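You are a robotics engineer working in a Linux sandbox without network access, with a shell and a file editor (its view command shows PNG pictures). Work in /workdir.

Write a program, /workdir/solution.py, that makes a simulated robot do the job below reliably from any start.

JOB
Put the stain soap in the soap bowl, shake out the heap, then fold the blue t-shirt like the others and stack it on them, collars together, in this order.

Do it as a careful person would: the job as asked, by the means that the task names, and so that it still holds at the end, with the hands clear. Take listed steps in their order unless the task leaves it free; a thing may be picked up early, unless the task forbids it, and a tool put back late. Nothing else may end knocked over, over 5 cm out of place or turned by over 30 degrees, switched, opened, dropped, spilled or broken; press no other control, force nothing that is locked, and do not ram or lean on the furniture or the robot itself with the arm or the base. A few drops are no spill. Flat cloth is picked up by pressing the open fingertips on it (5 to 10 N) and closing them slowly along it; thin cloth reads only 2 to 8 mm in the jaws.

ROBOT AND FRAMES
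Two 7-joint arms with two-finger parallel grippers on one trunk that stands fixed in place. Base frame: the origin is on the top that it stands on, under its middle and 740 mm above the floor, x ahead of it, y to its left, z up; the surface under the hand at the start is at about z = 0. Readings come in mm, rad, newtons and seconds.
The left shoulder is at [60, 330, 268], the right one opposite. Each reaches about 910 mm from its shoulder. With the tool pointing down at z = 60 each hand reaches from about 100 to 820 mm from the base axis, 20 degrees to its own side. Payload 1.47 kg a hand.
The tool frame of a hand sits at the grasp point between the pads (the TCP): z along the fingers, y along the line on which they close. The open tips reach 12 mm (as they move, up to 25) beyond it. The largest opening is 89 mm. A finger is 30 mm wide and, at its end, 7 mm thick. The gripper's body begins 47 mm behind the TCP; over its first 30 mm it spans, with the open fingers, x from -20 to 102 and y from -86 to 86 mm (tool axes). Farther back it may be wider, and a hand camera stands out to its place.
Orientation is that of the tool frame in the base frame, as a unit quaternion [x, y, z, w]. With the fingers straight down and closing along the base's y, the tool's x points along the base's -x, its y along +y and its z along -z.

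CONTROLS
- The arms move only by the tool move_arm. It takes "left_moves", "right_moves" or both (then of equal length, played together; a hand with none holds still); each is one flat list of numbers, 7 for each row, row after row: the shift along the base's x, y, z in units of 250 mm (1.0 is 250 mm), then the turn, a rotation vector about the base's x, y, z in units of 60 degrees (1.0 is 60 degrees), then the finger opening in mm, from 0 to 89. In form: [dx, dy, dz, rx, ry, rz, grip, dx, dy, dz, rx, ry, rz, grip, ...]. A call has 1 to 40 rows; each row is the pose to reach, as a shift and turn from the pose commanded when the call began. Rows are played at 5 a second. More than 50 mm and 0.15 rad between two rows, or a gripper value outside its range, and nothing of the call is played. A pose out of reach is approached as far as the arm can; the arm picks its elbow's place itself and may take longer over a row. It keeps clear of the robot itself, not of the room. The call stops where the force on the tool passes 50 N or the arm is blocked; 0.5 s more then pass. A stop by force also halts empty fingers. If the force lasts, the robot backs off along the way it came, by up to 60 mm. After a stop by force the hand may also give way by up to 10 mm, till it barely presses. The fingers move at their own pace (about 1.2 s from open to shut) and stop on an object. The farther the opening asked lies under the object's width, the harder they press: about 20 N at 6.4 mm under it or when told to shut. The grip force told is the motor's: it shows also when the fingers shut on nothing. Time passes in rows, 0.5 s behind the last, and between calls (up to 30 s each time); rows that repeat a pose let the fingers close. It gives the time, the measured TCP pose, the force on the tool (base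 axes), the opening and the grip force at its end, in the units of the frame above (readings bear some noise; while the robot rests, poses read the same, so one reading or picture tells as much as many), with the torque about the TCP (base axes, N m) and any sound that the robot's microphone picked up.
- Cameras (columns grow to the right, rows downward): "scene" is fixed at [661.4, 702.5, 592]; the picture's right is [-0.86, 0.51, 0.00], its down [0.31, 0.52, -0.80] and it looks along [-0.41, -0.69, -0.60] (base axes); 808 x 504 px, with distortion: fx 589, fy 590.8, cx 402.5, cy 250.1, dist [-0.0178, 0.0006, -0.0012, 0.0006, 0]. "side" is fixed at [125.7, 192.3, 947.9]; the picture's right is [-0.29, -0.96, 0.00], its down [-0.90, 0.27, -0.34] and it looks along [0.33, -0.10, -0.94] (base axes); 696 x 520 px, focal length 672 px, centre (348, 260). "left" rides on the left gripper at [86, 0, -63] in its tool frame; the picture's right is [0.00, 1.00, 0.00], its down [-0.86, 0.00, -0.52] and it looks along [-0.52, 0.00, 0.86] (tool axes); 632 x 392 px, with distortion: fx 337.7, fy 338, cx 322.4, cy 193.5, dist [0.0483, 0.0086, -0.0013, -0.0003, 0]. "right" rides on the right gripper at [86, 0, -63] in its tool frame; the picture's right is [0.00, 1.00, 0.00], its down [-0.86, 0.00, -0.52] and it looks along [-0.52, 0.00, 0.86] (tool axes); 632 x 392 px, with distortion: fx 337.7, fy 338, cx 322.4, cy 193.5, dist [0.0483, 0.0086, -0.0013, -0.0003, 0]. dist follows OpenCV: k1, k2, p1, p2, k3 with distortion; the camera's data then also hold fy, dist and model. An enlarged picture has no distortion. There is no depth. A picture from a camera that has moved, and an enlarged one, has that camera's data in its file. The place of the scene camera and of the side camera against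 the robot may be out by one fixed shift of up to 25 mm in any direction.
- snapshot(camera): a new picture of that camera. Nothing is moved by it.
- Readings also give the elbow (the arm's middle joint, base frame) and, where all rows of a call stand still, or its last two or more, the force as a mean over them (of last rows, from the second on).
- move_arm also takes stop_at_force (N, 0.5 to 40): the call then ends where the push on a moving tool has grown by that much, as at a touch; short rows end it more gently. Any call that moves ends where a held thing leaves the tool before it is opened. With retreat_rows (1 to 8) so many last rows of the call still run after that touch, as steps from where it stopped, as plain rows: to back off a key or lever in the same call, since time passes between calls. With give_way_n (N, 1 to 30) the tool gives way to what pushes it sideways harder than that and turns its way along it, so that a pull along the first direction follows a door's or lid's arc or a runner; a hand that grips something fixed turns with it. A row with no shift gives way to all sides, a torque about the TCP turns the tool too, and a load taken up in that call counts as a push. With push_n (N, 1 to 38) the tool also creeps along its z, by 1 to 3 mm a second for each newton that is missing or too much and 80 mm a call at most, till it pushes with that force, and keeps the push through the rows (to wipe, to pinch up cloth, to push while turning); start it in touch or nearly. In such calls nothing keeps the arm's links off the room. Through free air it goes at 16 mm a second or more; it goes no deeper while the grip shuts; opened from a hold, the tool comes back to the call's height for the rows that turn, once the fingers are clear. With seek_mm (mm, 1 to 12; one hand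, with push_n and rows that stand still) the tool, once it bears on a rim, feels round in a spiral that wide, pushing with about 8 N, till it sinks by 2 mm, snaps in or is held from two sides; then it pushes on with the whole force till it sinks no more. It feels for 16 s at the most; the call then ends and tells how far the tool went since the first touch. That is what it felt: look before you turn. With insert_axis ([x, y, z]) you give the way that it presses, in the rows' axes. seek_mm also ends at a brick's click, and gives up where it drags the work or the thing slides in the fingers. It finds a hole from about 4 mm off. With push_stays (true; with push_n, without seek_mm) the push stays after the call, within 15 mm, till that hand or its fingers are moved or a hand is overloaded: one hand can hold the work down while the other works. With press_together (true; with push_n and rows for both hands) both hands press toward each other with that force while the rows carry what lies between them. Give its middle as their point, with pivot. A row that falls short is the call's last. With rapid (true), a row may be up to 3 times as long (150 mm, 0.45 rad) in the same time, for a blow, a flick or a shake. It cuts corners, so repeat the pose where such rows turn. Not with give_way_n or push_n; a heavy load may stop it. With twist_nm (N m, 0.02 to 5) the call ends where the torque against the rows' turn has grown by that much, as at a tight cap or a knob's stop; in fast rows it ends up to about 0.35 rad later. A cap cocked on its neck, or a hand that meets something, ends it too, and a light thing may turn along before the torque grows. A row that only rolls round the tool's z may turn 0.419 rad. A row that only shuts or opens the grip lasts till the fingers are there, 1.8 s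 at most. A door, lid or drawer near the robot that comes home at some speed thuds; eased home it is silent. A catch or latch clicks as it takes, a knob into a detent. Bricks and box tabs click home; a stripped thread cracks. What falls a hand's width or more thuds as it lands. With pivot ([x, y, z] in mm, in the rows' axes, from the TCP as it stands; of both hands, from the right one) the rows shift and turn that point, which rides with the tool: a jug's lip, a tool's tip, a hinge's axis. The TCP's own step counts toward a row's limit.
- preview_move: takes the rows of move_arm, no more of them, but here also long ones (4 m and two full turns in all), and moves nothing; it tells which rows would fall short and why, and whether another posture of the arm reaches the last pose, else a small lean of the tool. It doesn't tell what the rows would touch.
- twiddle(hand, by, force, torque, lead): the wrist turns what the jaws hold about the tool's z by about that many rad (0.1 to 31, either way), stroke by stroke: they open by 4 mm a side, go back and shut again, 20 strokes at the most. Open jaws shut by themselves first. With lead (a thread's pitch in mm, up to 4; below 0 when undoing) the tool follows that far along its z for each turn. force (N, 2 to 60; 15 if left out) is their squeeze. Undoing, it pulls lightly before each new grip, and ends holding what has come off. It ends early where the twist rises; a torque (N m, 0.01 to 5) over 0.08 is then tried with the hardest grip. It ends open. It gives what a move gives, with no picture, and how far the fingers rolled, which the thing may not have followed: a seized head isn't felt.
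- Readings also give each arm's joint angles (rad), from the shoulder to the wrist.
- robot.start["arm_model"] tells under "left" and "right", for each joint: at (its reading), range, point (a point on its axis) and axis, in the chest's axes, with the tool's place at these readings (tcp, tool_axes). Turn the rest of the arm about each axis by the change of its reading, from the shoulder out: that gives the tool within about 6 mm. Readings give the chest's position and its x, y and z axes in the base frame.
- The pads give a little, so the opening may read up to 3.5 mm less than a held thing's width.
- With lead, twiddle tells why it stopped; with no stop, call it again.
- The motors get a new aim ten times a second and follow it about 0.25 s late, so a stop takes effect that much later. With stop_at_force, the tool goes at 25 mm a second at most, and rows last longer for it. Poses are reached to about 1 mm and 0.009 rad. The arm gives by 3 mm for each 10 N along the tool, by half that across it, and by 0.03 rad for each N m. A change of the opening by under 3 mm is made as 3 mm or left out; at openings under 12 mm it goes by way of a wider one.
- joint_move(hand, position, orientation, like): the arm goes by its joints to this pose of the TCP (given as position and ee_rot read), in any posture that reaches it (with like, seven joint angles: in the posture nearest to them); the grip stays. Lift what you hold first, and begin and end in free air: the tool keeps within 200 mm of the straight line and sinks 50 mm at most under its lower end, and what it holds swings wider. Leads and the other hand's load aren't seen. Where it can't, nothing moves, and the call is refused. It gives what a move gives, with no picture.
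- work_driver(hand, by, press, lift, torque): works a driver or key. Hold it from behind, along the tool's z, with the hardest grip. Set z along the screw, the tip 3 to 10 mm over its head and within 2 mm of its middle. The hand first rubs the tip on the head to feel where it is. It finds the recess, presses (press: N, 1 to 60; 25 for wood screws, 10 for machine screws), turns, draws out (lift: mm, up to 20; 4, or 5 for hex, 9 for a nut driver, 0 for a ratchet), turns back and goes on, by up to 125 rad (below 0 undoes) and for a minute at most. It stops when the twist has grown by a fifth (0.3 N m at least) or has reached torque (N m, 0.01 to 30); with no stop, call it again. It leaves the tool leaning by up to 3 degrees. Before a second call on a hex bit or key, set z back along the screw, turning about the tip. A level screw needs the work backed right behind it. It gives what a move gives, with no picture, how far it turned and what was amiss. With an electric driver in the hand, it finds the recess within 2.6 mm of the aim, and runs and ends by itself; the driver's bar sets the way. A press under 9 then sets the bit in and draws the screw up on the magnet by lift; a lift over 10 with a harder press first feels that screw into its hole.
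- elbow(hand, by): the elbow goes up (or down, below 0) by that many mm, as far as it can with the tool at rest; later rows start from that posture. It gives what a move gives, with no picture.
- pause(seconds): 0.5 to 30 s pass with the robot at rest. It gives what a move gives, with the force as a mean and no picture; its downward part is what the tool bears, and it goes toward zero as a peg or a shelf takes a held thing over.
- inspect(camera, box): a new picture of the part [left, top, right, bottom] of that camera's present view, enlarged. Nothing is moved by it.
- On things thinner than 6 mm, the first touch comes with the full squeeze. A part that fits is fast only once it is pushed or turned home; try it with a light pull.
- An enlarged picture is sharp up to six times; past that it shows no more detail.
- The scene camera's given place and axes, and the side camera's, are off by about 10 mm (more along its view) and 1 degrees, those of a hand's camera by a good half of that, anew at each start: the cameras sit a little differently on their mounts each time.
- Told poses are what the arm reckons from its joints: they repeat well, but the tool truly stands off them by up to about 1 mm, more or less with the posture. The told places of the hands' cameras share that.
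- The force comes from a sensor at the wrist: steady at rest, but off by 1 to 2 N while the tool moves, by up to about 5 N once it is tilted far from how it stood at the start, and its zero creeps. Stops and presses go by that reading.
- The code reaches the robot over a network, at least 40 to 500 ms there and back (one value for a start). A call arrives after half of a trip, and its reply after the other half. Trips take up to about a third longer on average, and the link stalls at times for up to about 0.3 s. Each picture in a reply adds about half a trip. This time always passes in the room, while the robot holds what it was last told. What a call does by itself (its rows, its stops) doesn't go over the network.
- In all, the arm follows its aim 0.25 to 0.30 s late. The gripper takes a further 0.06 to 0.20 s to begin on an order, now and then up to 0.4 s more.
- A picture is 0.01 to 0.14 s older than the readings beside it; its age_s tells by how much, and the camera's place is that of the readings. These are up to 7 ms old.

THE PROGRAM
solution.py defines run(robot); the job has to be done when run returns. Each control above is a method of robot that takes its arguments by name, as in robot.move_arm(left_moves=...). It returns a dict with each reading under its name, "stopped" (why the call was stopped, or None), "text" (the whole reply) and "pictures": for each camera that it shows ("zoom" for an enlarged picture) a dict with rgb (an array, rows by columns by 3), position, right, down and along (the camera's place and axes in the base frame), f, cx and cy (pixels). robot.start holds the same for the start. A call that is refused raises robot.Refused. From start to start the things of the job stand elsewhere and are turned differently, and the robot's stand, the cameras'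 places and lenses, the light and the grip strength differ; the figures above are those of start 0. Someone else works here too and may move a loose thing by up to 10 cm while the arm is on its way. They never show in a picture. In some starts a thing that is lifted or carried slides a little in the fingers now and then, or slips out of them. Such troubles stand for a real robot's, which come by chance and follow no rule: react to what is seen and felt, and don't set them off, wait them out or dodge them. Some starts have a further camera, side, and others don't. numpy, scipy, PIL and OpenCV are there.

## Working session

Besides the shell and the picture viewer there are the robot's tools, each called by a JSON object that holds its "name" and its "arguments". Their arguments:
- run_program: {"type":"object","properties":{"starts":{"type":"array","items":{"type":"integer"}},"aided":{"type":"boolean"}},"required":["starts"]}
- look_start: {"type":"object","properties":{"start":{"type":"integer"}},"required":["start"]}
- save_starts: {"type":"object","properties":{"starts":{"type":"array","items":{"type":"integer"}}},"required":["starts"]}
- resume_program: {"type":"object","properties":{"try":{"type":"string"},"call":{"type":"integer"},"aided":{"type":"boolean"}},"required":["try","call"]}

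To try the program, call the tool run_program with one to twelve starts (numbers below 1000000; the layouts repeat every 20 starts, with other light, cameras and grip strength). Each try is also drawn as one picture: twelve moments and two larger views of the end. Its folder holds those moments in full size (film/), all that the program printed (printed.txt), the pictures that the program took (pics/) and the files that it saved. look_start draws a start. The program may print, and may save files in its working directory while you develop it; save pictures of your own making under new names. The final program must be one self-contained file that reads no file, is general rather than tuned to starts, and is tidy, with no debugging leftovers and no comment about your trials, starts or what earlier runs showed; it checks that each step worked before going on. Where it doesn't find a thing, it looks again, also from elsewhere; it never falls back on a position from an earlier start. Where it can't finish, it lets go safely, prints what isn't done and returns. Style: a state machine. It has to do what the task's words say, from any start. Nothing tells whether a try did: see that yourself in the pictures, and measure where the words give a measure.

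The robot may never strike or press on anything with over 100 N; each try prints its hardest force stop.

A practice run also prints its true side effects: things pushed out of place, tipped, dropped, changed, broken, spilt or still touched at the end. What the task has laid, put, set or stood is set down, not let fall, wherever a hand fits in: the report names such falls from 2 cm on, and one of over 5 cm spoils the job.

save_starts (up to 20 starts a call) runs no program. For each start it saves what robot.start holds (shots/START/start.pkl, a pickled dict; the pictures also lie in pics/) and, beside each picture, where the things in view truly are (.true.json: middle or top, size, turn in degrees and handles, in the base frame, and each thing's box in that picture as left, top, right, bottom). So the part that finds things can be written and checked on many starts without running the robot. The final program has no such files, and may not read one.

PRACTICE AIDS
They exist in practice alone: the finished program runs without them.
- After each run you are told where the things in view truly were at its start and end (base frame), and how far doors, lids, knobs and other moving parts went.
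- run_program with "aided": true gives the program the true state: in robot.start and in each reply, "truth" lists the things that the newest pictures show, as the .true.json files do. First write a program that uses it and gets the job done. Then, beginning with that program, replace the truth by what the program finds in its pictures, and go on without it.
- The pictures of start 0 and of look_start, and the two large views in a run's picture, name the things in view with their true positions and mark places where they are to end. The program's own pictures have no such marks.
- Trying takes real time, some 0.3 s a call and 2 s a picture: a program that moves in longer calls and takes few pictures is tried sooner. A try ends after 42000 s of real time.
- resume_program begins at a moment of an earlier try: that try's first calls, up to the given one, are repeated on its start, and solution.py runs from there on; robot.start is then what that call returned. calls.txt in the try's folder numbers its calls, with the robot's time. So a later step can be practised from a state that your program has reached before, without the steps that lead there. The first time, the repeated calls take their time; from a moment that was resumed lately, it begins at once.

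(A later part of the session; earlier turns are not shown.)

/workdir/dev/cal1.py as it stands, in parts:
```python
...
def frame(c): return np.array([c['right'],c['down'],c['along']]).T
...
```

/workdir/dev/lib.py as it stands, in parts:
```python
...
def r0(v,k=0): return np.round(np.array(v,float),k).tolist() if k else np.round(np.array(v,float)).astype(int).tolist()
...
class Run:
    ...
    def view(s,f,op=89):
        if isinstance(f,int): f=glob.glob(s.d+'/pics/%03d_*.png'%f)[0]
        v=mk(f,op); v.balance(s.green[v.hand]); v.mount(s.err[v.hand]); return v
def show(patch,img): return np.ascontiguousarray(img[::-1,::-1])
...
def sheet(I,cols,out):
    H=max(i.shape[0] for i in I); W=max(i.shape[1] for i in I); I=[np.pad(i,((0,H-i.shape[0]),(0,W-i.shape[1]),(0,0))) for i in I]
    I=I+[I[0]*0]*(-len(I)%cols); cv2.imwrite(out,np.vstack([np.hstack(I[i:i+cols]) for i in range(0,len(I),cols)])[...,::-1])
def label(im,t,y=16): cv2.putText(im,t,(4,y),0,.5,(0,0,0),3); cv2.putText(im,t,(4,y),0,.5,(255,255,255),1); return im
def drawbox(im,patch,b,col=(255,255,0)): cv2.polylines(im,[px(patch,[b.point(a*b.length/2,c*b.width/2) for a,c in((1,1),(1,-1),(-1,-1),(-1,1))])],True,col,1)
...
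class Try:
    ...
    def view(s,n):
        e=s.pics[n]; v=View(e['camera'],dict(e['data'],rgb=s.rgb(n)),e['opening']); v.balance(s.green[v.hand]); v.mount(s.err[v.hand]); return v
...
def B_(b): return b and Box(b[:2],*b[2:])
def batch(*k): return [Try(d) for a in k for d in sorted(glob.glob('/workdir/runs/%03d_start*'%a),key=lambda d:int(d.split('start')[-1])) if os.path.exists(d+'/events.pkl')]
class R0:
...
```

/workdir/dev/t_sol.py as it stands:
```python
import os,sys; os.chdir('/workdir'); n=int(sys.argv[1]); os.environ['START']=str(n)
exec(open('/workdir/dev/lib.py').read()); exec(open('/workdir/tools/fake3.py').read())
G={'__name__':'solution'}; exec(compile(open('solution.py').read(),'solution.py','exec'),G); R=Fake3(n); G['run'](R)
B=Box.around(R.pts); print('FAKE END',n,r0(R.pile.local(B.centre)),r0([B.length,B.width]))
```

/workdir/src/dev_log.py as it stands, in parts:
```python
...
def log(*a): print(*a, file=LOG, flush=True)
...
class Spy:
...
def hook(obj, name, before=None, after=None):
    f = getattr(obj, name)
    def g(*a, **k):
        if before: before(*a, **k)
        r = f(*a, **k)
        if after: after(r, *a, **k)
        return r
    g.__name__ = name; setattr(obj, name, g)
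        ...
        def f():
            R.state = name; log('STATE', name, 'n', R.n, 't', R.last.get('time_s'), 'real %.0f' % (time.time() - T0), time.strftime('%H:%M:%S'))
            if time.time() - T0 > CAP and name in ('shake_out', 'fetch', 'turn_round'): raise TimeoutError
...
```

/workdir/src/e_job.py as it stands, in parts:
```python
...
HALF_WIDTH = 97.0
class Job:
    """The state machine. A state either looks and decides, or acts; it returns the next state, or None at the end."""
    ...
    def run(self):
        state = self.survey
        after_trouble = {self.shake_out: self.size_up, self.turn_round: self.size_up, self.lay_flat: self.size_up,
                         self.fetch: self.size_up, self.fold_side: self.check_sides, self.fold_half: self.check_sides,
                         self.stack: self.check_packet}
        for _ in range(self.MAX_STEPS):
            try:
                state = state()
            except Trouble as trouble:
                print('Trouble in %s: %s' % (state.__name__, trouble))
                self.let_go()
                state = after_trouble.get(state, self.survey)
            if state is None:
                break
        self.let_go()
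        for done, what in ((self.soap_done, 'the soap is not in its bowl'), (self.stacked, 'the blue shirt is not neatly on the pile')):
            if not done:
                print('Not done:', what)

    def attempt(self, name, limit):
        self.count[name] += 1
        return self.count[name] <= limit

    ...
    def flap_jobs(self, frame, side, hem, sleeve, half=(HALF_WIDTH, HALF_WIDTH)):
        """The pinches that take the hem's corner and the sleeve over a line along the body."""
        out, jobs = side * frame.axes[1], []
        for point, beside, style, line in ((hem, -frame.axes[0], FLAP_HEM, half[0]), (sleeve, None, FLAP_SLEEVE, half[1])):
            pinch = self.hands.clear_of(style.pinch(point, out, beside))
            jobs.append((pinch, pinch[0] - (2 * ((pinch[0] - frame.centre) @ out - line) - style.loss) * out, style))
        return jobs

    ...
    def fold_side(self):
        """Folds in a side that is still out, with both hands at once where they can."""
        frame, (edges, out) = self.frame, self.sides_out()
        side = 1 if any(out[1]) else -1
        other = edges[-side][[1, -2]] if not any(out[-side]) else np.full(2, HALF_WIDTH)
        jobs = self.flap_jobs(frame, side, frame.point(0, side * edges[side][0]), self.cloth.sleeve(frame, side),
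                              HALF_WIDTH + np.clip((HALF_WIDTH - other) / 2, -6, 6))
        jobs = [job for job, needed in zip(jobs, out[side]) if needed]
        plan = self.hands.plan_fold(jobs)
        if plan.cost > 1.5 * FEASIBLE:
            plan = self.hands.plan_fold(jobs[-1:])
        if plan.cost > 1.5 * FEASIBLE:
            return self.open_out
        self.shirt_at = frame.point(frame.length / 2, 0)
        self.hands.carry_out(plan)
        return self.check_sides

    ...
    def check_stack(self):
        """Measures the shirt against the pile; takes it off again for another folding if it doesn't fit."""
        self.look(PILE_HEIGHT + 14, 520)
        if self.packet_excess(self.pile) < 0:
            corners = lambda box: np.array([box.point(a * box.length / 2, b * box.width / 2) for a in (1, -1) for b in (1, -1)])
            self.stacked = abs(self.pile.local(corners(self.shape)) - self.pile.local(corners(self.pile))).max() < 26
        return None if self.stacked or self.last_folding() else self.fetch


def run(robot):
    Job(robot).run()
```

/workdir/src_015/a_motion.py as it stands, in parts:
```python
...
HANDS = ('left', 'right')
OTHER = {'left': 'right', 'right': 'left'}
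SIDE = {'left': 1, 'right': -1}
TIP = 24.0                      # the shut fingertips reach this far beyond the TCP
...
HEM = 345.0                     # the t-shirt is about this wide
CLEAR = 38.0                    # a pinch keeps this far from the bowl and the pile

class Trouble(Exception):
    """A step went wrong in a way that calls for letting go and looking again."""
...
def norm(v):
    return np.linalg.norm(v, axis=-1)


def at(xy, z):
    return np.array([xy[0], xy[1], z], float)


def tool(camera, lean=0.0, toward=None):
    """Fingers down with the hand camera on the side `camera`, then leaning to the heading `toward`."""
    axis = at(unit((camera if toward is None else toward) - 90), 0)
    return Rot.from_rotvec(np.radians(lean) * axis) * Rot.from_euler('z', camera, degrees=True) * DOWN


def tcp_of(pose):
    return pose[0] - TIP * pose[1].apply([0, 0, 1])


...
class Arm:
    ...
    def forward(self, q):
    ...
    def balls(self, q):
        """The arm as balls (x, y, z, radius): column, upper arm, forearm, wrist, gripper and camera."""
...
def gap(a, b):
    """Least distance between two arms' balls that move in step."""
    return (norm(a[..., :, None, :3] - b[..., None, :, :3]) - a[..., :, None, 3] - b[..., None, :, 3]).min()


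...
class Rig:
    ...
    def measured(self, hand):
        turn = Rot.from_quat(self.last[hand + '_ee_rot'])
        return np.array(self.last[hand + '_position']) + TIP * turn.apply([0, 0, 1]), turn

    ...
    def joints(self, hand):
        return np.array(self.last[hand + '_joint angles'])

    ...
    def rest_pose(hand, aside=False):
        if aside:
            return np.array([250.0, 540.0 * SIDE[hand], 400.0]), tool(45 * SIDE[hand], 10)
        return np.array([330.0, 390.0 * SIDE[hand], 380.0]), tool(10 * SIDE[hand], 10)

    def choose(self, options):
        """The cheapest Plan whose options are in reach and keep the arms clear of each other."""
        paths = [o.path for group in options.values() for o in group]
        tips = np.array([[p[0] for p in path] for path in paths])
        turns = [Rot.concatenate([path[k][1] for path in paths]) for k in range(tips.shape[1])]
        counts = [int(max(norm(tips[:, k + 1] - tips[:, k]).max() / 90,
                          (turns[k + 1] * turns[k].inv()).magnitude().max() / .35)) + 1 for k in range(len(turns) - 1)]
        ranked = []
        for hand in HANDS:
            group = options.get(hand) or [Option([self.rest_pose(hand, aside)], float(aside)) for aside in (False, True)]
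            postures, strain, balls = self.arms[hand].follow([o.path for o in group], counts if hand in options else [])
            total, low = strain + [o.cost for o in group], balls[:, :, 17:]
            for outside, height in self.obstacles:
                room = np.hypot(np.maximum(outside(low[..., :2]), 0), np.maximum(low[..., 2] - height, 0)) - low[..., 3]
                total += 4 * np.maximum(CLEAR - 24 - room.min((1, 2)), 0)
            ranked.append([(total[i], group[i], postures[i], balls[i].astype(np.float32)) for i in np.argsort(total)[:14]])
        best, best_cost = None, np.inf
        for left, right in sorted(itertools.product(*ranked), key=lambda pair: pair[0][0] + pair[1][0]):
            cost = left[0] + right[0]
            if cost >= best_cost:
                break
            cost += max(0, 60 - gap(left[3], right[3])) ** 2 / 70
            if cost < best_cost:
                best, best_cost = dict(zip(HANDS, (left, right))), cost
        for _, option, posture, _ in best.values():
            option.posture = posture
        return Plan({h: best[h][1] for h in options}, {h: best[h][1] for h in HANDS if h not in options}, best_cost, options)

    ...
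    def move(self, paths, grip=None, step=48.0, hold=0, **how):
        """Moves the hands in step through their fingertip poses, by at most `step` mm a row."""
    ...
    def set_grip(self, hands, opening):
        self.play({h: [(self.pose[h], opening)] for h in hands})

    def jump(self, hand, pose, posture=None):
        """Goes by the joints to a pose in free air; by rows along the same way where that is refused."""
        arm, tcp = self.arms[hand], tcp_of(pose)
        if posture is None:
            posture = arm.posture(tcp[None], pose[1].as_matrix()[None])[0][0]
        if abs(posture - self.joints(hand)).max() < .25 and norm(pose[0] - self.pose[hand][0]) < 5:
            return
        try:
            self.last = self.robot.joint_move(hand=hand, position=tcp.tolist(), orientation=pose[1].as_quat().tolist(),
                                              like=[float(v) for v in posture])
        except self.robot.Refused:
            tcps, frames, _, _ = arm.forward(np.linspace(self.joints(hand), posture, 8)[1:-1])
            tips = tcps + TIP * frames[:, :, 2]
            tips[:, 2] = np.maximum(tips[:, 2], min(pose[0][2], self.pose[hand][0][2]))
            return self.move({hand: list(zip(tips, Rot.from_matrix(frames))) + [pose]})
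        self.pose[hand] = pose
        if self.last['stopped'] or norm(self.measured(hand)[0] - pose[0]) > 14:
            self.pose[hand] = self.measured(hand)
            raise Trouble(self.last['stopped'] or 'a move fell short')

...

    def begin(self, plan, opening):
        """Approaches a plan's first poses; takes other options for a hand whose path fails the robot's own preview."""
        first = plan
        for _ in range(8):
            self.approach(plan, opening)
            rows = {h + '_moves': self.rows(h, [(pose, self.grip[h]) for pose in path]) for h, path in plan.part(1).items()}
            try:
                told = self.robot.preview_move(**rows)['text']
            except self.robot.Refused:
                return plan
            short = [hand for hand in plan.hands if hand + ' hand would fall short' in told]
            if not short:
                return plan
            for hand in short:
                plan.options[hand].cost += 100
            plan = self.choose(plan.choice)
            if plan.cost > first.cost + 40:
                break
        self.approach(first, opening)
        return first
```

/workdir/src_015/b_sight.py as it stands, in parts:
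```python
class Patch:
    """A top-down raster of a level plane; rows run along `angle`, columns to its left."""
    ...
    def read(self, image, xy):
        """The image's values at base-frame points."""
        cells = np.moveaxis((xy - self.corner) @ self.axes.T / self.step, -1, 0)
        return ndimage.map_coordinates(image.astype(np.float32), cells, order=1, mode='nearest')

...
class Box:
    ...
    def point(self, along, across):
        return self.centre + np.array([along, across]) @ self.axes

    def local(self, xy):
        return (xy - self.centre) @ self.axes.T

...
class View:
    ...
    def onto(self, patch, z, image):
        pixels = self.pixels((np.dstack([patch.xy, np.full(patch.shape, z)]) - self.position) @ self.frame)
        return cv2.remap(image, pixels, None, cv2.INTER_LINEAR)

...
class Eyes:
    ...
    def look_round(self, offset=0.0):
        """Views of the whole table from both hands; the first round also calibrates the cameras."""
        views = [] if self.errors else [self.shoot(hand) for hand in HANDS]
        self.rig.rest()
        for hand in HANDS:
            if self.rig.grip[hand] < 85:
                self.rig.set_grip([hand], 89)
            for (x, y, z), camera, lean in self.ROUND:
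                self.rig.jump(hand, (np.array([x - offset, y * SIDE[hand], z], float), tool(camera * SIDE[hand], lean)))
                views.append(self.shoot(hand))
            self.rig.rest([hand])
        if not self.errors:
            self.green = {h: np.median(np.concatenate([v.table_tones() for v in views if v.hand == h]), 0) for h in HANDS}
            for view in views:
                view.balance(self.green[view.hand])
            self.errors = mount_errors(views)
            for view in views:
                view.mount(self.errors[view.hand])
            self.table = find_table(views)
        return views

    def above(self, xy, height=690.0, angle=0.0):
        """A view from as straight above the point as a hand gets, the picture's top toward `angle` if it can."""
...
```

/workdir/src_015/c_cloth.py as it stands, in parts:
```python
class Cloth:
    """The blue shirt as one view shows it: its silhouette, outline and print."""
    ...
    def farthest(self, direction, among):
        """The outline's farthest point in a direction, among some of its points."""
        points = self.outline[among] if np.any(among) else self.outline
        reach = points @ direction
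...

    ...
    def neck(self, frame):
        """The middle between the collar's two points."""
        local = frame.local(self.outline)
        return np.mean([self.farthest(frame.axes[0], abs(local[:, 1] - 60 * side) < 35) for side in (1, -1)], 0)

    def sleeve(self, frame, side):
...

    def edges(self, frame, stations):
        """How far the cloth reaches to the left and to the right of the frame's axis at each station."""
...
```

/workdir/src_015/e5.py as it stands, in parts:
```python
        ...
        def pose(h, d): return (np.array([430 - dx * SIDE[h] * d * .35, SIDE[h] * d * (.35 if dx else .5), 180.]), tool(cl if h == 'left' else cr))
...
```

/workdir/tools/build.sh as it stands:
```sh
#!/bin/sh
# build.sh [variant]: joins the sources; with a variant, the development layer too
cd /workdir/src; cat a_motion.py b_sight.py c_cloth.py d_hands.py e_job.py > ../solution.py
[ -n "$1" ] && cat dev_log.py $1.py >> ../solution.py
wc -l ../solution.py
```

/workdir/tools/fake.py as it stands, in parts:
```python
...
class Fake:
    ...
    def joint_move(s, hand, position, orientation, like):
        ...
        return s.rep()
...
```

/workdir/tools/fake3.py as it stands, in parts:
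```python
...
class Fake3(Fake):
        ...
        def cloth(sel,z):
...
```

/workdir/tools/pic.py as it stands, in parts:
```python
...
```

```bash
cd /workdir && cp -r src src_017 && python - <<'E'
import re
p='src/a_motion.py'; s=open(p).read()
old=s[s.index("    def jump(self, hand, pose, posture=None):"):s.index("    def begin(self, plan, opening):")]
new='''    def posture(self, hand, pose):
        return self.arms[hand].posture(tcp_of(pose)[None], pose[1].as_matrix()[None])[0][0]

    def clearance(self, hand, posture, postures):
        """How far an arm keeps from the other one on its joints' straight way from `postures` to a posture."""
        way = self.arms[hand].balls(np.linspace(postures[hand], posture, 13)[1:])
        return gap(way, self.arms[OTHER[hand]].balls(postures[OTHER[hand]][None]))

    def jump(self, hand, pose, posture):
        """Goes by the joints to a pose in free air; where that is refused, by rows along the same way if it is clear."""
        if abs(posture - self.joints(hand)).max() < .25 and norm(pose[0] - self.pose[hand][0]) < 5:
            return
        try:
            self.last = self.robot.joint_move(hand=hand, position=tcp_of(pose).tolist(), orientation=pose[1].as_quat().tolist(),
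                                              like=[float(v) for v in posture])
        except self.robot.Refused:
            if self.clearance(hand, posture, {h: self.joints(h) for h in HANDS}) < 10:
                raise Trouble('the other arm is in the way')
            tcps, frames, _, _ = self.arms[hand].forward(np.linspace(self.joints(hand), posture, 8)[1:-1])
            tips = tcps + TIP * frames[:, :, 2]
            tips[:, 2] = np.maximum(tips[:, 2], min(pose[0][2], self.pose[hand][0][2]))
            return self.move({hand: list(zip(tips, Rot.from_matrix(frames))) + [pose]})
        self.pose[hand] = pose
        if self.last['stopped'] or norm(self.measured(hand)[0] - pose[0]) > 14:
            self.pose[hand] = self.measured(hand)
            raise Trouble(self.last['stopped'] or 'a move fell short')

    def travel(self, aims):
        """Takes hands to poses, each with a posture or None, in the order and by the detours that keep the arms apart."""
        def price(route):
            postures, total = {h: self.joints(h) for h in HANDS}, len(route)
            for hand, _, posture in route:
                total += max(0, 70 - self.clearance(hand, posture, postures)) ** 2 / 300
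                postures[hand] = posture
            return total

        legs = [(h, pose, self.posture(h, pose) if posture is None else posture) for h, (pose, posture) in aims.items()]
        detours = [(h, pose, self.posture(h, pose)) for h in aims for pose in (self.rest_pose(h), self.rest_pose(h, True))]
        routes = [first + last for count in (0, 1, 2) for first in itertools.permutations(detours, count)
                  for last in itertools.permutations(legs)]
        for leg in min(routes, key=price):
            self.jump(*leg)

    def rest(self, hands=HANDS):
        self.travel({h: (self.rest_pose(h), None) for h in sorted(hands, key=lambda h: -self.pose[h][0][2])})

    def approach(self, plan, opening):
        """Brings the working hands to their first poses, by way of their own sides, and an idle hand to rest."""
        if len(plan.hands) == 2 or all(self.pose[h][0][2] < 350 for h in HANDS):
            self.rest()
        if any(abs(self.grip[h] - opening) > 2 for h in plan.hands):
            self.set_grip(plan.hands, opening)
        self.travel({h: (o.path[0], o.posture) for h, o in {**plan.idle, **plan.options}.items()})

'''
s=s.replace(old,new)
s=s.replace("cost += max(0, 60 - gap(left[3], right[3])) ** 2 / 70","cost += max(0, (60 if len(options) == 2 else 85) - gap(left[3], right[3])) ** 2 / 70")
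open(p,'w').write(s)
p='src/b_sight.py'; s=open(p).read()
s=s.replace("self.rig.jump(hand, (np.array([x - offset, y * SIDE[hand], z], float), tool(camera * SIDE[hand], lean)))",
 "self.rig.travel({hand: ((at((x - offset, y * SIDE[hand]), z), tool(camera * SIDE[hand], lean)), None)})")
open(p,'w').write(s)
p='src/c_cloth.py'; s=open(p).read()
s=s.replace('''        local = frame.local(self.outline)
        return self.farthest(np.array([.3, side]) @ frame.axes, local[:, 0] > 290)''','''        """The sleeve's tip, or the middle of its crease if it is tucked under."""
        along, across = frame.local(self.outline).T
        return self.farthest(np.array([.3, side]) @ frame.axes, (along > 290) & ((along < 395) | (abs(across) > TUCKED)))''')
open(p,'w').write(s)
p='src/a_motion.py'; s=open(p).read()
s=s.replace("CLEAR = 38.0 ","TUCKED = 205.0                  # a sleeve that reaches less far from the shirt's middle is tucked under\nCLEAR = 38.0 ")
open(p,'w').write(s)
p='src/e_job.py'; s=open(p).read()
s=s.replace('''        jobs = self.flap_jobs(frame, side, frame.point(0, side * edges[side][0]), self.cloth.sleeve(frame, side),
                              HALF_WIDTH + np.clip((HALF_WIDTH - other) / 2, -6, 6))''','''        sleeve = self.cloth.sleeve(frame, side)
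        tucked = np.clip(TUCKED - abs(frame.local(sleeve)[1]), 0, 24)
        jobs = self.flap_jobs(frame, side, frame.point(0, side * edges[side][0]), sleeve,
                              HALF_WIDTH + np.clip((HALF_WIDTH - other) / 2, -6, 6) - [0, tucked / 3])''')
s=s.replace('''                state = after_trouble.get(state, self.survey)
''','''                again = state in (self.size_up, self.check_sides, self.check_packet, self.check_stack) and self.attempt(state, 2)
                state = state if again else after_trouble.get(state, self.survey)
''')
open(p,'w').write(s)
E
ls runs/015_start87 | head -30; ls runs | tail -30; cat runs/015_start87/printed.txt | tail -5; grep -A30 "STATE survey n 166" runs/015_start87/log.txt | grep -i "found\|STATE\|CAP"; grep "found" runs/015_start8[17]/log.txt runs/015_start90/log.txt
```

```text
calls.txt
events.pkl
film
film.png
log.txt
pics
printed.txt
solution.py
v001.png
v002.png
v006.png
v008.png
v010.png
v012.png
v015.png
v017.png
v019.png
v021.png
v025.png
v027.png
v032.png
v035.png
v039.png
v041.png
v046.png
v055.png
v059.png
v076.png
v078.png
v094.png
013_start63
014_start63
015_start80
015_start81
015_start82
015_start83
015_start85
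015_start87
015_start88
015_start90
015_start92
015_start95
015_start96
015_start98
016_start12
016_start2
016_start82
016_start92
017_start102
017_start104
017_start106
017_start109
017_start111
017_start112
017_start113
017_start114
017_start117
017_start122
017_start132
017_start299
cap
STATE survey n 166 t 380.5 real 6375 19:30:41
found bowl [218.80596924 321.16229248] soap [220.8, 322.8, 164.7, 71.0, 46.7] pile [429.3, -473.7, 19.9, 227.7, 205.1] table [252.0, -124.0, 90.0, 1172.0, 780.0]
STATE size_up n 187 t 407.7 real 6506 19:32:52
STATE shake_out n 189 t 422.1 real 6559 19:33:45
CAP
runs/015_start81/log.txt:found bowl [179.74545288 510.00222778] soap [474.3, 73.0, 21.8, 70.1, 45.0] pile [521.9, -166.7, -2.7, 228.5, 203.0] table [300.0, 108.0, 90.0, 1140.0, 780.0]
runs/015_start81/log.txt:found bowl [179.74545288 510.00222778] soap [180.5, 507.4, 67.4, 71.7, 46.8] pile [521.3, -163.2, -2.6, 227.1, 205.2] table [300.0, 108.0, 90.0, 1140.0, 780.0]
runs/015_start87/log.txt:found bowl [220.71966553 321.73544312] soap [446.0, -215.4, 118.1, 70.0, 44.0] pile [430.0, -473.5, 19.6, 227.6, 205.1] table [252.0, -124.0, 90.0, 1172.0, 780.0]
runs/015_start87/log.txt:  51 joint_move REFUSED it found no way there; nothing moved
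runs/015_start87/log.txt:found bowl [218.80596924 321.16229248] soap [220.8, 322.8, 164.7, 71.0, 46.7] pile [429.3, -473.7, 19.9, 227.7, 205.1] table [252.0, -124.0, 90.0, 1172.0, 780.0]
runs/015_start90/log.txt:found bowl [216.96691895 289.15808105] soap [501.1, -141.2, 158.2, 69.2, 45.0] pile [484.2, -386.0, 6.5, 227.4, 206.1] table [300.0, -72.0, 90.0, 1180.0, 780.0]
runs/015_start90/log.txt:found bowl [216.79859924 286.65310669] soap [222.9, 287.0, 158.2, 69.8, 45.3] pile [484.0, -386.5, 6.5, 227.9, 205.8] table [300.0, -72.0, 90.0, 1180.0, 780.0]
```

```bash
cd /workdir && cat > dev/outs.py <<'E'
exec(open('/workdir/dev/lib.py').read())
I=[]
for T in batch(*map(int,sys.argv[1:])):
    for m in [e for e in T.E if e['kind']=='measure' and e['state'] in('check_packet','check_stack')]:
        e=[l for l in T.looks if l['n']<=m['n']][-1]; v=T.view(e['n']); c=Cloth(v,T.table,e['z']); b=B_(m['shape']); L=b.local(c.outline)
        o=[-L[:,0].min()-b.length/2,L[:,0].max()-b.length/2,L[:,1].max()-b.width/2,-L[:,1].min()-b.width/2]
        print(T.name,m['state'][6:],r0([b.length,b.width]),'collar/fold/left/right',r0(o),'at',r0(L[L[:,0].argmin(),1]))
        if m['state']=='check_stack':
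            q=Patch(b.centre,(150,140),1.,b.angle); im=show(q,v.onto(q,e['z'],v.rgb)); drawbox(im,q,b); I.append(label(im,'%s %s'%(T.name,r0(o))))
sheet(I,6,'/workdir/view/a.png')
E
python dev/outs.py 17
```

```text
102 packet [239, 209] collar/fold/left/right [4, 1, 2, 1] at 71
102 stack [228, 211] collar/fold/left/right [15, 1, 4, 1] at -86
104 packet [243, 222] collar/fold/left/right [8, 2, 2, 17] at 64
104 packet [239, 198] collar/fold/left/right [12, 2, 2, 1] at -71
104 stack [233, 194] collar/fold/left/right [17, 2, 9, 4] at 42
106 packet [235, 207] collar/fold/left/right [3, 1, 1, 1] at -55
106 stack [222, 213] collar/fold/left/right [12, 2, 3, 6] at 64
109 packet [239, 208] collar/fold/left/right [5, 1, 1, 2] at 76
109 stack [233, 215] collar/fold/left/right [7, 4, 1, 3] at -38
111 packet [235, 210] collar/fold/left/right [3, 2, 2, 4] at -83
111 stack [231, 218] collar/fold/left/right [9, 2, 3, 7] at 65
112 packet [230, 205] collar/fold/left/right [7, 1, 2, 3] at -43
112 stack [227, 225] collar/fold/left/right [8, 1, 5, 5] at -31
113 packet [238, 216] collar/fold/left/right [3, 2, 1, 3] at 83
113 stack [230, 227] collar/fold/left/right [7, 2, 2, 1] at 63
114 packet [236, 207] collar/fold/left/right [3, 3, 2, 2] at 81
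114 stack [231, 219] collar/fold/left/right [10, 1, 2, 2] at 59
117 packet [239, 213] collar/fold/left/right [5, 1, 2, 1] at -69
117 stack [234, 222] collar/fold/left/right [4, 1, 2, 4] at -79
122 packet [232, 202] collar/fold/left/right [7, 1, 3, 4] at -40
122 stack [226, 211] collar/fold/left/right [5, 2, 7, 4] at -46
299 packet [236, 219] collar/fold/left/right [4, 1, 4, 1] at -77
299 stack [227, 220] collar/fold/left/right [5, 3, 1, 3] at 31
```

View /workdir/view/a.png

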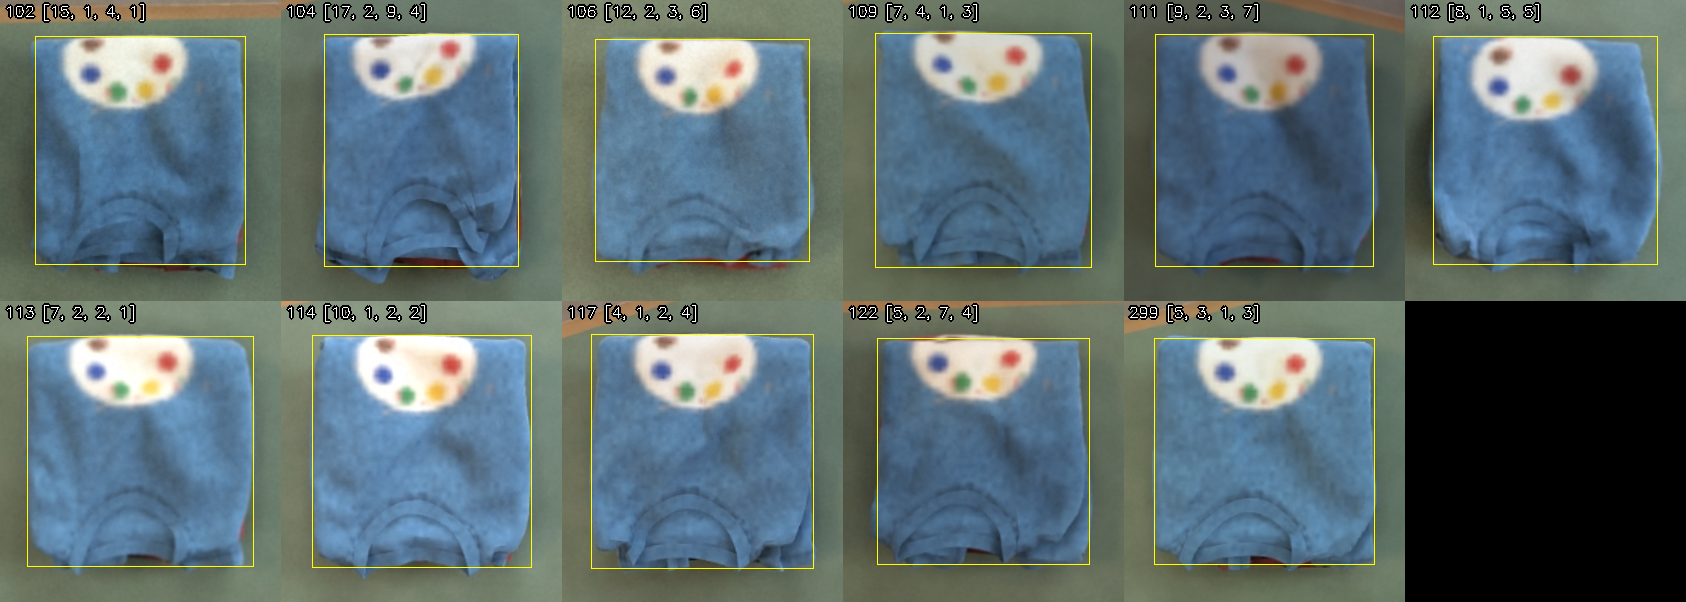

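```bash
cd /workdir && sed -i 's/corners(self.pile))).max() < 26/corners(self.pile))).max() < 25/' src/e_job.py && cat > src/v018.py <<'E'
def vary(J, R):
    global CAP
    CAP = 10000
    def last(r):
        R.tag = 'end'; J.eyes.above(J.pile.centre, 330); R.tag = ''
    hook(J, 'check_stack', after=last)
    hook(J.rig, 'jump', lambda hand, pose, posture: log('  clearance %s %.0f' % (hand, J.rig.clearance(hand, posture, {h: J.rig.joints(h) for h in HANDS}))) if J.rig.clearance(hand, posture, {h: J.rig.joints(h) for h in HANDS}) < 40 else None)
E
tools/build.sh v018 && (for n in 12 4; do (time python dev/t_sol.py $n > /tmp/f$n.txt 2>&1) 2>&1 | grep real & done; wait); for n in 12 4; do grep -v "joint_move\|move_arm\|preview\|snapshot" /tmp/f$n.txt | cut -c1-200 | head -70; grep -c joint_move /tmp/f$n.txt; done
```

```text
1515 ../solution.py
real	0m23.298s
real	0m39.141s
STATE survey n 0 t 0.0 real 0 23:04:04
found bowl [ 126.6698761  -155.47802734] soap [586.6, 172.1, 84.0, 70.9, 45.9] pile [835.7, 187.4, 97.9, 232.9, 208.4] table [472.0, -0.0, -0.0, 1172.0, 764.0]
STATE put_soap n 22 t 48 real 5 23:04:09
let_go
STATE check_soap n 37 t 69.4 real 7 23:04:10
spot [420.0, -210.0, 90.0, 0.0, 345.0] [280.0, -70.0, 10.0, 0.0, 345.0]
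STATE size_up n 40 t 74.2 real 29 23:04:33
STATE shake_out n 43 t 82.2 real 29 23:04:33
take cost 5.3 {'left': ([485, 298, 0], 50, 0, '->', [251, 153, 14], [], ''), 'right': ([342, 110, 0], 55, 0, '->', [329, -290, 14], [], '')}
   fake: up
STATE size_up n 55 t 109.0 real 30 23:04:34
STATE lay_flat n 62 t 125.8 real 31 23:04:35
take cost 10.7 {'left': ([584, 131, 0], -76, 0, '->', [263, -200, 12], [], ''), 'right': ([660, -173, 0], -76, 0, '->', [577, -200, 12], [], '')}
   fake: flat
STATE size_up n 73 t 151.8 real 32 23:04:35
STATE fold_side n 78 t 164.6 real 32 23:04:36
take cost 6.6 {'right': ([256, -193, 3], 89, 15, '->', [351, -194, 12], [], ''), 'left': ([172, 160, 3], -91, 15, '->', [457, 157, 20], [], '')}
   fake: flat
STATE check_sides n 87 t 184.8 real 33 23:04:36
STATE fold_side n 92 t 197.6 real 33 23:04:37
take cost 0.0 {'right': ([581, -196, 0], 89, 0, '->', [478, -195, 12], [], ''), 'left': ([670, 155, 0], 89, 0, '->', [385, 158, 20], [], '')}
   fake: flat
STATE check_sides n 101 t 217.8 real 33 23:04:37
MEASURE check_sides [419.1, 31.0, 89.3, 484.0, 198.2] out 8 excess -14 pile [835.7, 187.4, 97.9, 232.9, 208.4] rel [-98, 434]
STATE fold_half n 106 t 230.6 real 34 23:04:38
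take cost 15.7 {'right': ([345, 254, 4], 44, 20, '->', [340, -168, 28], [], ''), 'left': ([498, 253, 3], -46, 15, '->', [493, -170, 27], [], '')}
   fake: packet
STATE check_packet n 115 t 252.0 real 34 23:04:38
MEASURE check_packet [417.0, -89.9, 89.4, 240.5, 199.7] out 5 excess -10 pile [835.4, 187.3, 97.9, 232.3, 207.6] rel [-217, 453]
STATE stack n 124 t 273.6 real 35 23:04:39
take cost 67.7 {'left': ([490, -185, 1], -1, 6, '->', [918, 131, 84], [3, 5, 0, 4, -20, -7, -41, -42, 9], 24), 'right': ([342, -182, 4], 168, 16, '->', [771, 111, 79], [9, -13, -11, 24, -58, -15, 38, 
   fake: packet
STATE check_stack n 134 t 299.2 real 38 23:04:42
MEASURE check_stack [837.0, 182.9, 97.6, 243.2, 201.9] out 5 excess -10 pile [835.4, 187.3, 97.9, 232.3, 207.6] rel [-5, -1]
let_go
END 320.0 real 39
FAKE END 12 [-7, -1] [249, 206]
0
STATE survey n 0 t 0.0 real 0 23:04:04
found bowl [211.46502686 319.37036133] soap [448.6, -124.9, 161.6, 71.9, 45.9] pile [478.5, -323.1, -18.0, 232.5, 207.5] table [300.0, -24.0, 90.0, 1164.0, 764.0]
STATE put_soap n 22 t 48 real 6 23:04:10
let_go
STATE check_soap n 37 t 69.2 real 7 23:04:11
spot [190.0, 30.0, 10.0, 0.0, 345.0] [270.0, 100.0, -20.0, 0.0, 345.0]
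STATE size_up n 40 t 74.0 real 14 23:04:18
STATE shake_out n 42 t 78.0 real 14 23:04:18
take cost 12.0 {'left': ([489, 151, 0], -30, 0, '->', [356, 308, 14], [], ''), 'right': ([683, 16, 4], -35, 20, '->', [202, -115, 14], [], '')}
   fake: up
STATE size_up n 54 t 104.6 real 15 23:04:19
STATE lay_flat n 61 t 121.4 real 16 23:04:20
take cost 5.0 {'left': ([673, 123, 0], -119, 0, '->', [173, 186, 15], [], ''), 'right': ([520, -151, 0], 61, 0, '->', [227, -122, 12], [], '')}
   fake: flat
STATE size_up n 72 t 147.6 real 17 23:04:21
STATE fold_side n 77 t 160.4 real 17 23:04:21
take cost 5.1 {'right': ([187, 197, 3], 7, 15, '->', [198, 99, 12], [], ''), 'left': ([527, 321, 0], 7, 0, '->', [559, 39, 20], [], '')}
   fake: flat
STATE check_sides n 86 t 180.6 real 18 23:04:22
STATE fold_side n 91 t 193.4 real 18 23:04:22
take cost 1.6 {'left': ([225, -128, 0], -173, 0, '->', [213, -23, 12], [], ''), 'right': ([582, -175, 0], 7, 0, '->', [549, 112, 20], [], '')}
   fake: flat
STATE check_sides n 100 t 213.6 real 19 23:04:23
MEASURE check_sides [429.9, 61.5, 6.4, 486.0, 199.3] out 5 excess -17 pile [478.5, -323.1, -18.0, 232.5, 207.5] rel [-165, 351]
STATE fold_half n 105 t 226.4 real 19 23:04:23
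take cost 9.2 {'left': ([639, 161, 0], 141, 0, '->', [223, 114, 24], [], ''), 'right': ([658, 10, 3], -129, 15, '->', [238, -37, 27], [], '')}
   fake: packet
STATE check_packet n 114 t 247.8 real 20 23:04:24
MEASURE check_packet [308.3, 47.7, 6.2, 240.2, 199.7] out 5 excess -10 pile [478.3, -322.6, -18.0, 232.3, 207.3] rel [-276, 300]
STATE stack n 123 t 269.4 real 21 23:04:25
take cost 17.6 {'left': ([208, 111, 1], 83, 5, '->', [438, -232, 73], [4, -2, -13, 43, -15, -20, 21, -4, -19], 0), 'right': ([222, -36, 1], -81, 8, '->', [391, -372, 72], [8, -1, 3, 23, 2, 0, 15, 3, 4
   fake: packet
STATE check_stack n 133 t 294.8 real 22 23:04:26
MEASURE check_stack [474.0, -321.1, -17.9, 242.8, 202.4] out 6 excess -9 pile [478.3, -322.6, -18.0, 232.3, 207.3] rel [-5, 0]
let_go
END 315.6 real 23
FAKE END 4 [-7, 0] [249, 205]
0
```

```bash
cd /workdir && cat > dev/t_trav.py <<'E'
exec(open('/workdir/dev/lib.py').read())
def parse(f):
    st=R0(int(f.split('start')[-1].split('/')[0])%20).start; Q={h:np.array(st[h+'_joint angles']) for h in HANDS}; out={}
    for l in open(f):
        if '| q' not in l: continue
        hs=[{'L':'left','R':'right'}[k] for k in re.findall(r' ([LR]) \[',l)]; qs=[np.array(json.loads(x)) for x in re.findall(r'\[[^\]]*\]',l.split('| q')[1])]
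        for h,q in zip(hs,qs): Q[h]=q
        out[int(l.split()[0])]=dict(Q)
    return out
def test(run,n0,n1=None):
    P=parse('/workdir/runs/%s/log.txt'%run); n0=max(k for k in P if k<=n0); rig=Job(R0(int(run.split('start')[-1])%20)).rig; Q=dict(P[n0])
    def pose(h,q):
        t,m,_,_=rig.arms[h].forward(q[None]); return t[0]+TIP*m[0][:,2],Rot.from_matrix(m[0])
    rig.joints=lambda h:Q[h]; rig.pose={h:pose(h,Q[h]) for h in HANDS}
    def jump(h,p,q):
        print('   ',h,r0(p[0]),'clear',r0(rig.clearance(h,q,Q))); Q[h]=q; rig.pose[h]=p
    rig.jump=jump; print(run,n0,n1); t=time.time()
    rig.rest() if n1 is None else rig.travel({h:(pose(h,P[n1][h]),P[n1][h]) for h in HANDS}); print('   %.2f s'%(time.time()-t))
test('017_start132',133); test('017_start122',160,162); test('017_start102',172); test('016_start2',23,25); test('017_start112',142,144); test('015_start92',89); test('015_start87',50); test('017_start111',108,110); test('017_start102',120,123)
E
python dev/t_trav.py; grep -n "^  11[01] \|^  109 " runs/017_start111/log.txt | cut -c1-200;  grep -n "^  2[345] " runs/016_start2/log.txt | cut -c1-200; grep -n "^  8[23] " runs/015_start80/log.txt | cut -c1-200
```

```text
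017_start132 133 None
    right [250, -540, 400] clear 1
    left [330, 390, 380] clear 242
    right [330, -390, 380] clear 353
   0.13 s
017_start122 160 162
    right [316, -172, 160] clear 402
    left [430, -247, 165] clear 26
   0.12 s
017_start102 172 None
    right [250, -540, 400] clear 7
    left [330, 390, 380] clear 216
    right [330, -390, 380] clear 353
   0.13 s
016_start2 23 25
    right [352, -259, 156] clear 463
    left [466, -257, 114] clear 40
   0.12 s
017_start112 142 144
    right [327, -253, 149] clear 452
    left [459, -291, 158] clear 27
   0.12 s
015_start92 89 None
    right [250, -540, 400] clear 41
    left [330, 390, 380] clear 174
    right [330, -390, 380] clear 353
   0.13 s
015_start87 50 None
    left [330, 390, 380] clear 74
    right [330, -390, 380] clear 75
   0.13 s
017_start111 108 110
    left [573, 50, 144] clear 388
    right [573, -50, 144] clear -5
   0.12 s
017_start102 120 123
    left [331, -144, 166] clear 129
    right [626, -84, 145] clear 37
   0.12 s
130:  109 joint_move t 243.0 real 9   L [576, 72, 154] 45.1 [0.0, 0.1, 0.1]   | q [0.5, 0.4, -0.0, 1.7, 0.0, 1.0, 2.8]
131:  110 joint_move t 247.0 real 9   R [573, -74, 154] 45.1 [0.1, 0.0, 0.0]   | q [0.5, 0.4, -0.0, 1.7, 0.0, 1.0, 2.8]
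26:  23 move_arm t 59.5 real 87 1  L [326, 390, 404] 70.0 [0.4, -0.1, -0.5] R [326, -389, 404] 70.0 [0.3, 0.0, -0.3]   | q [-0.2, -0.8, -0.0, 2.2, 0.0, 1.5, -0.1] [-0.2, -0.8, 0.0, 2.2, 0.0, 1.5, -0.1
27:  24 joint_move t 62.3 real 10   L [480, -265, 163] 70.0 [-0.1, 0.2, -0.5]   | q [1.0, 1.0, 0.0, 0.8, -0.1, 1.3, 1.0]
28:  25 joint_move t 66.2 real 12   R [330, -268, 163] 70.0 [0.4, 0.1, -0.5]   | q [0.2, -0.9, -0.0, 3.0, 0.1, 0.7, -2.8]
96:  82 joint_move t 186.6 real 14   R [181, 204, 149] 44.8 [-0.1, 0.4, 0.1]   | q [1.2, 0.6, -0.0, 1.5, 0.5, 1.5, -2.4]
97:  83 joint_move t 189.2 real 10   L [485, 359, 154] 44.4 [0.1, 0.0, 0.0]   | q [-0.1, -0.0, 0.0, 2.3, 0.0, 0.9, 0.1]
```

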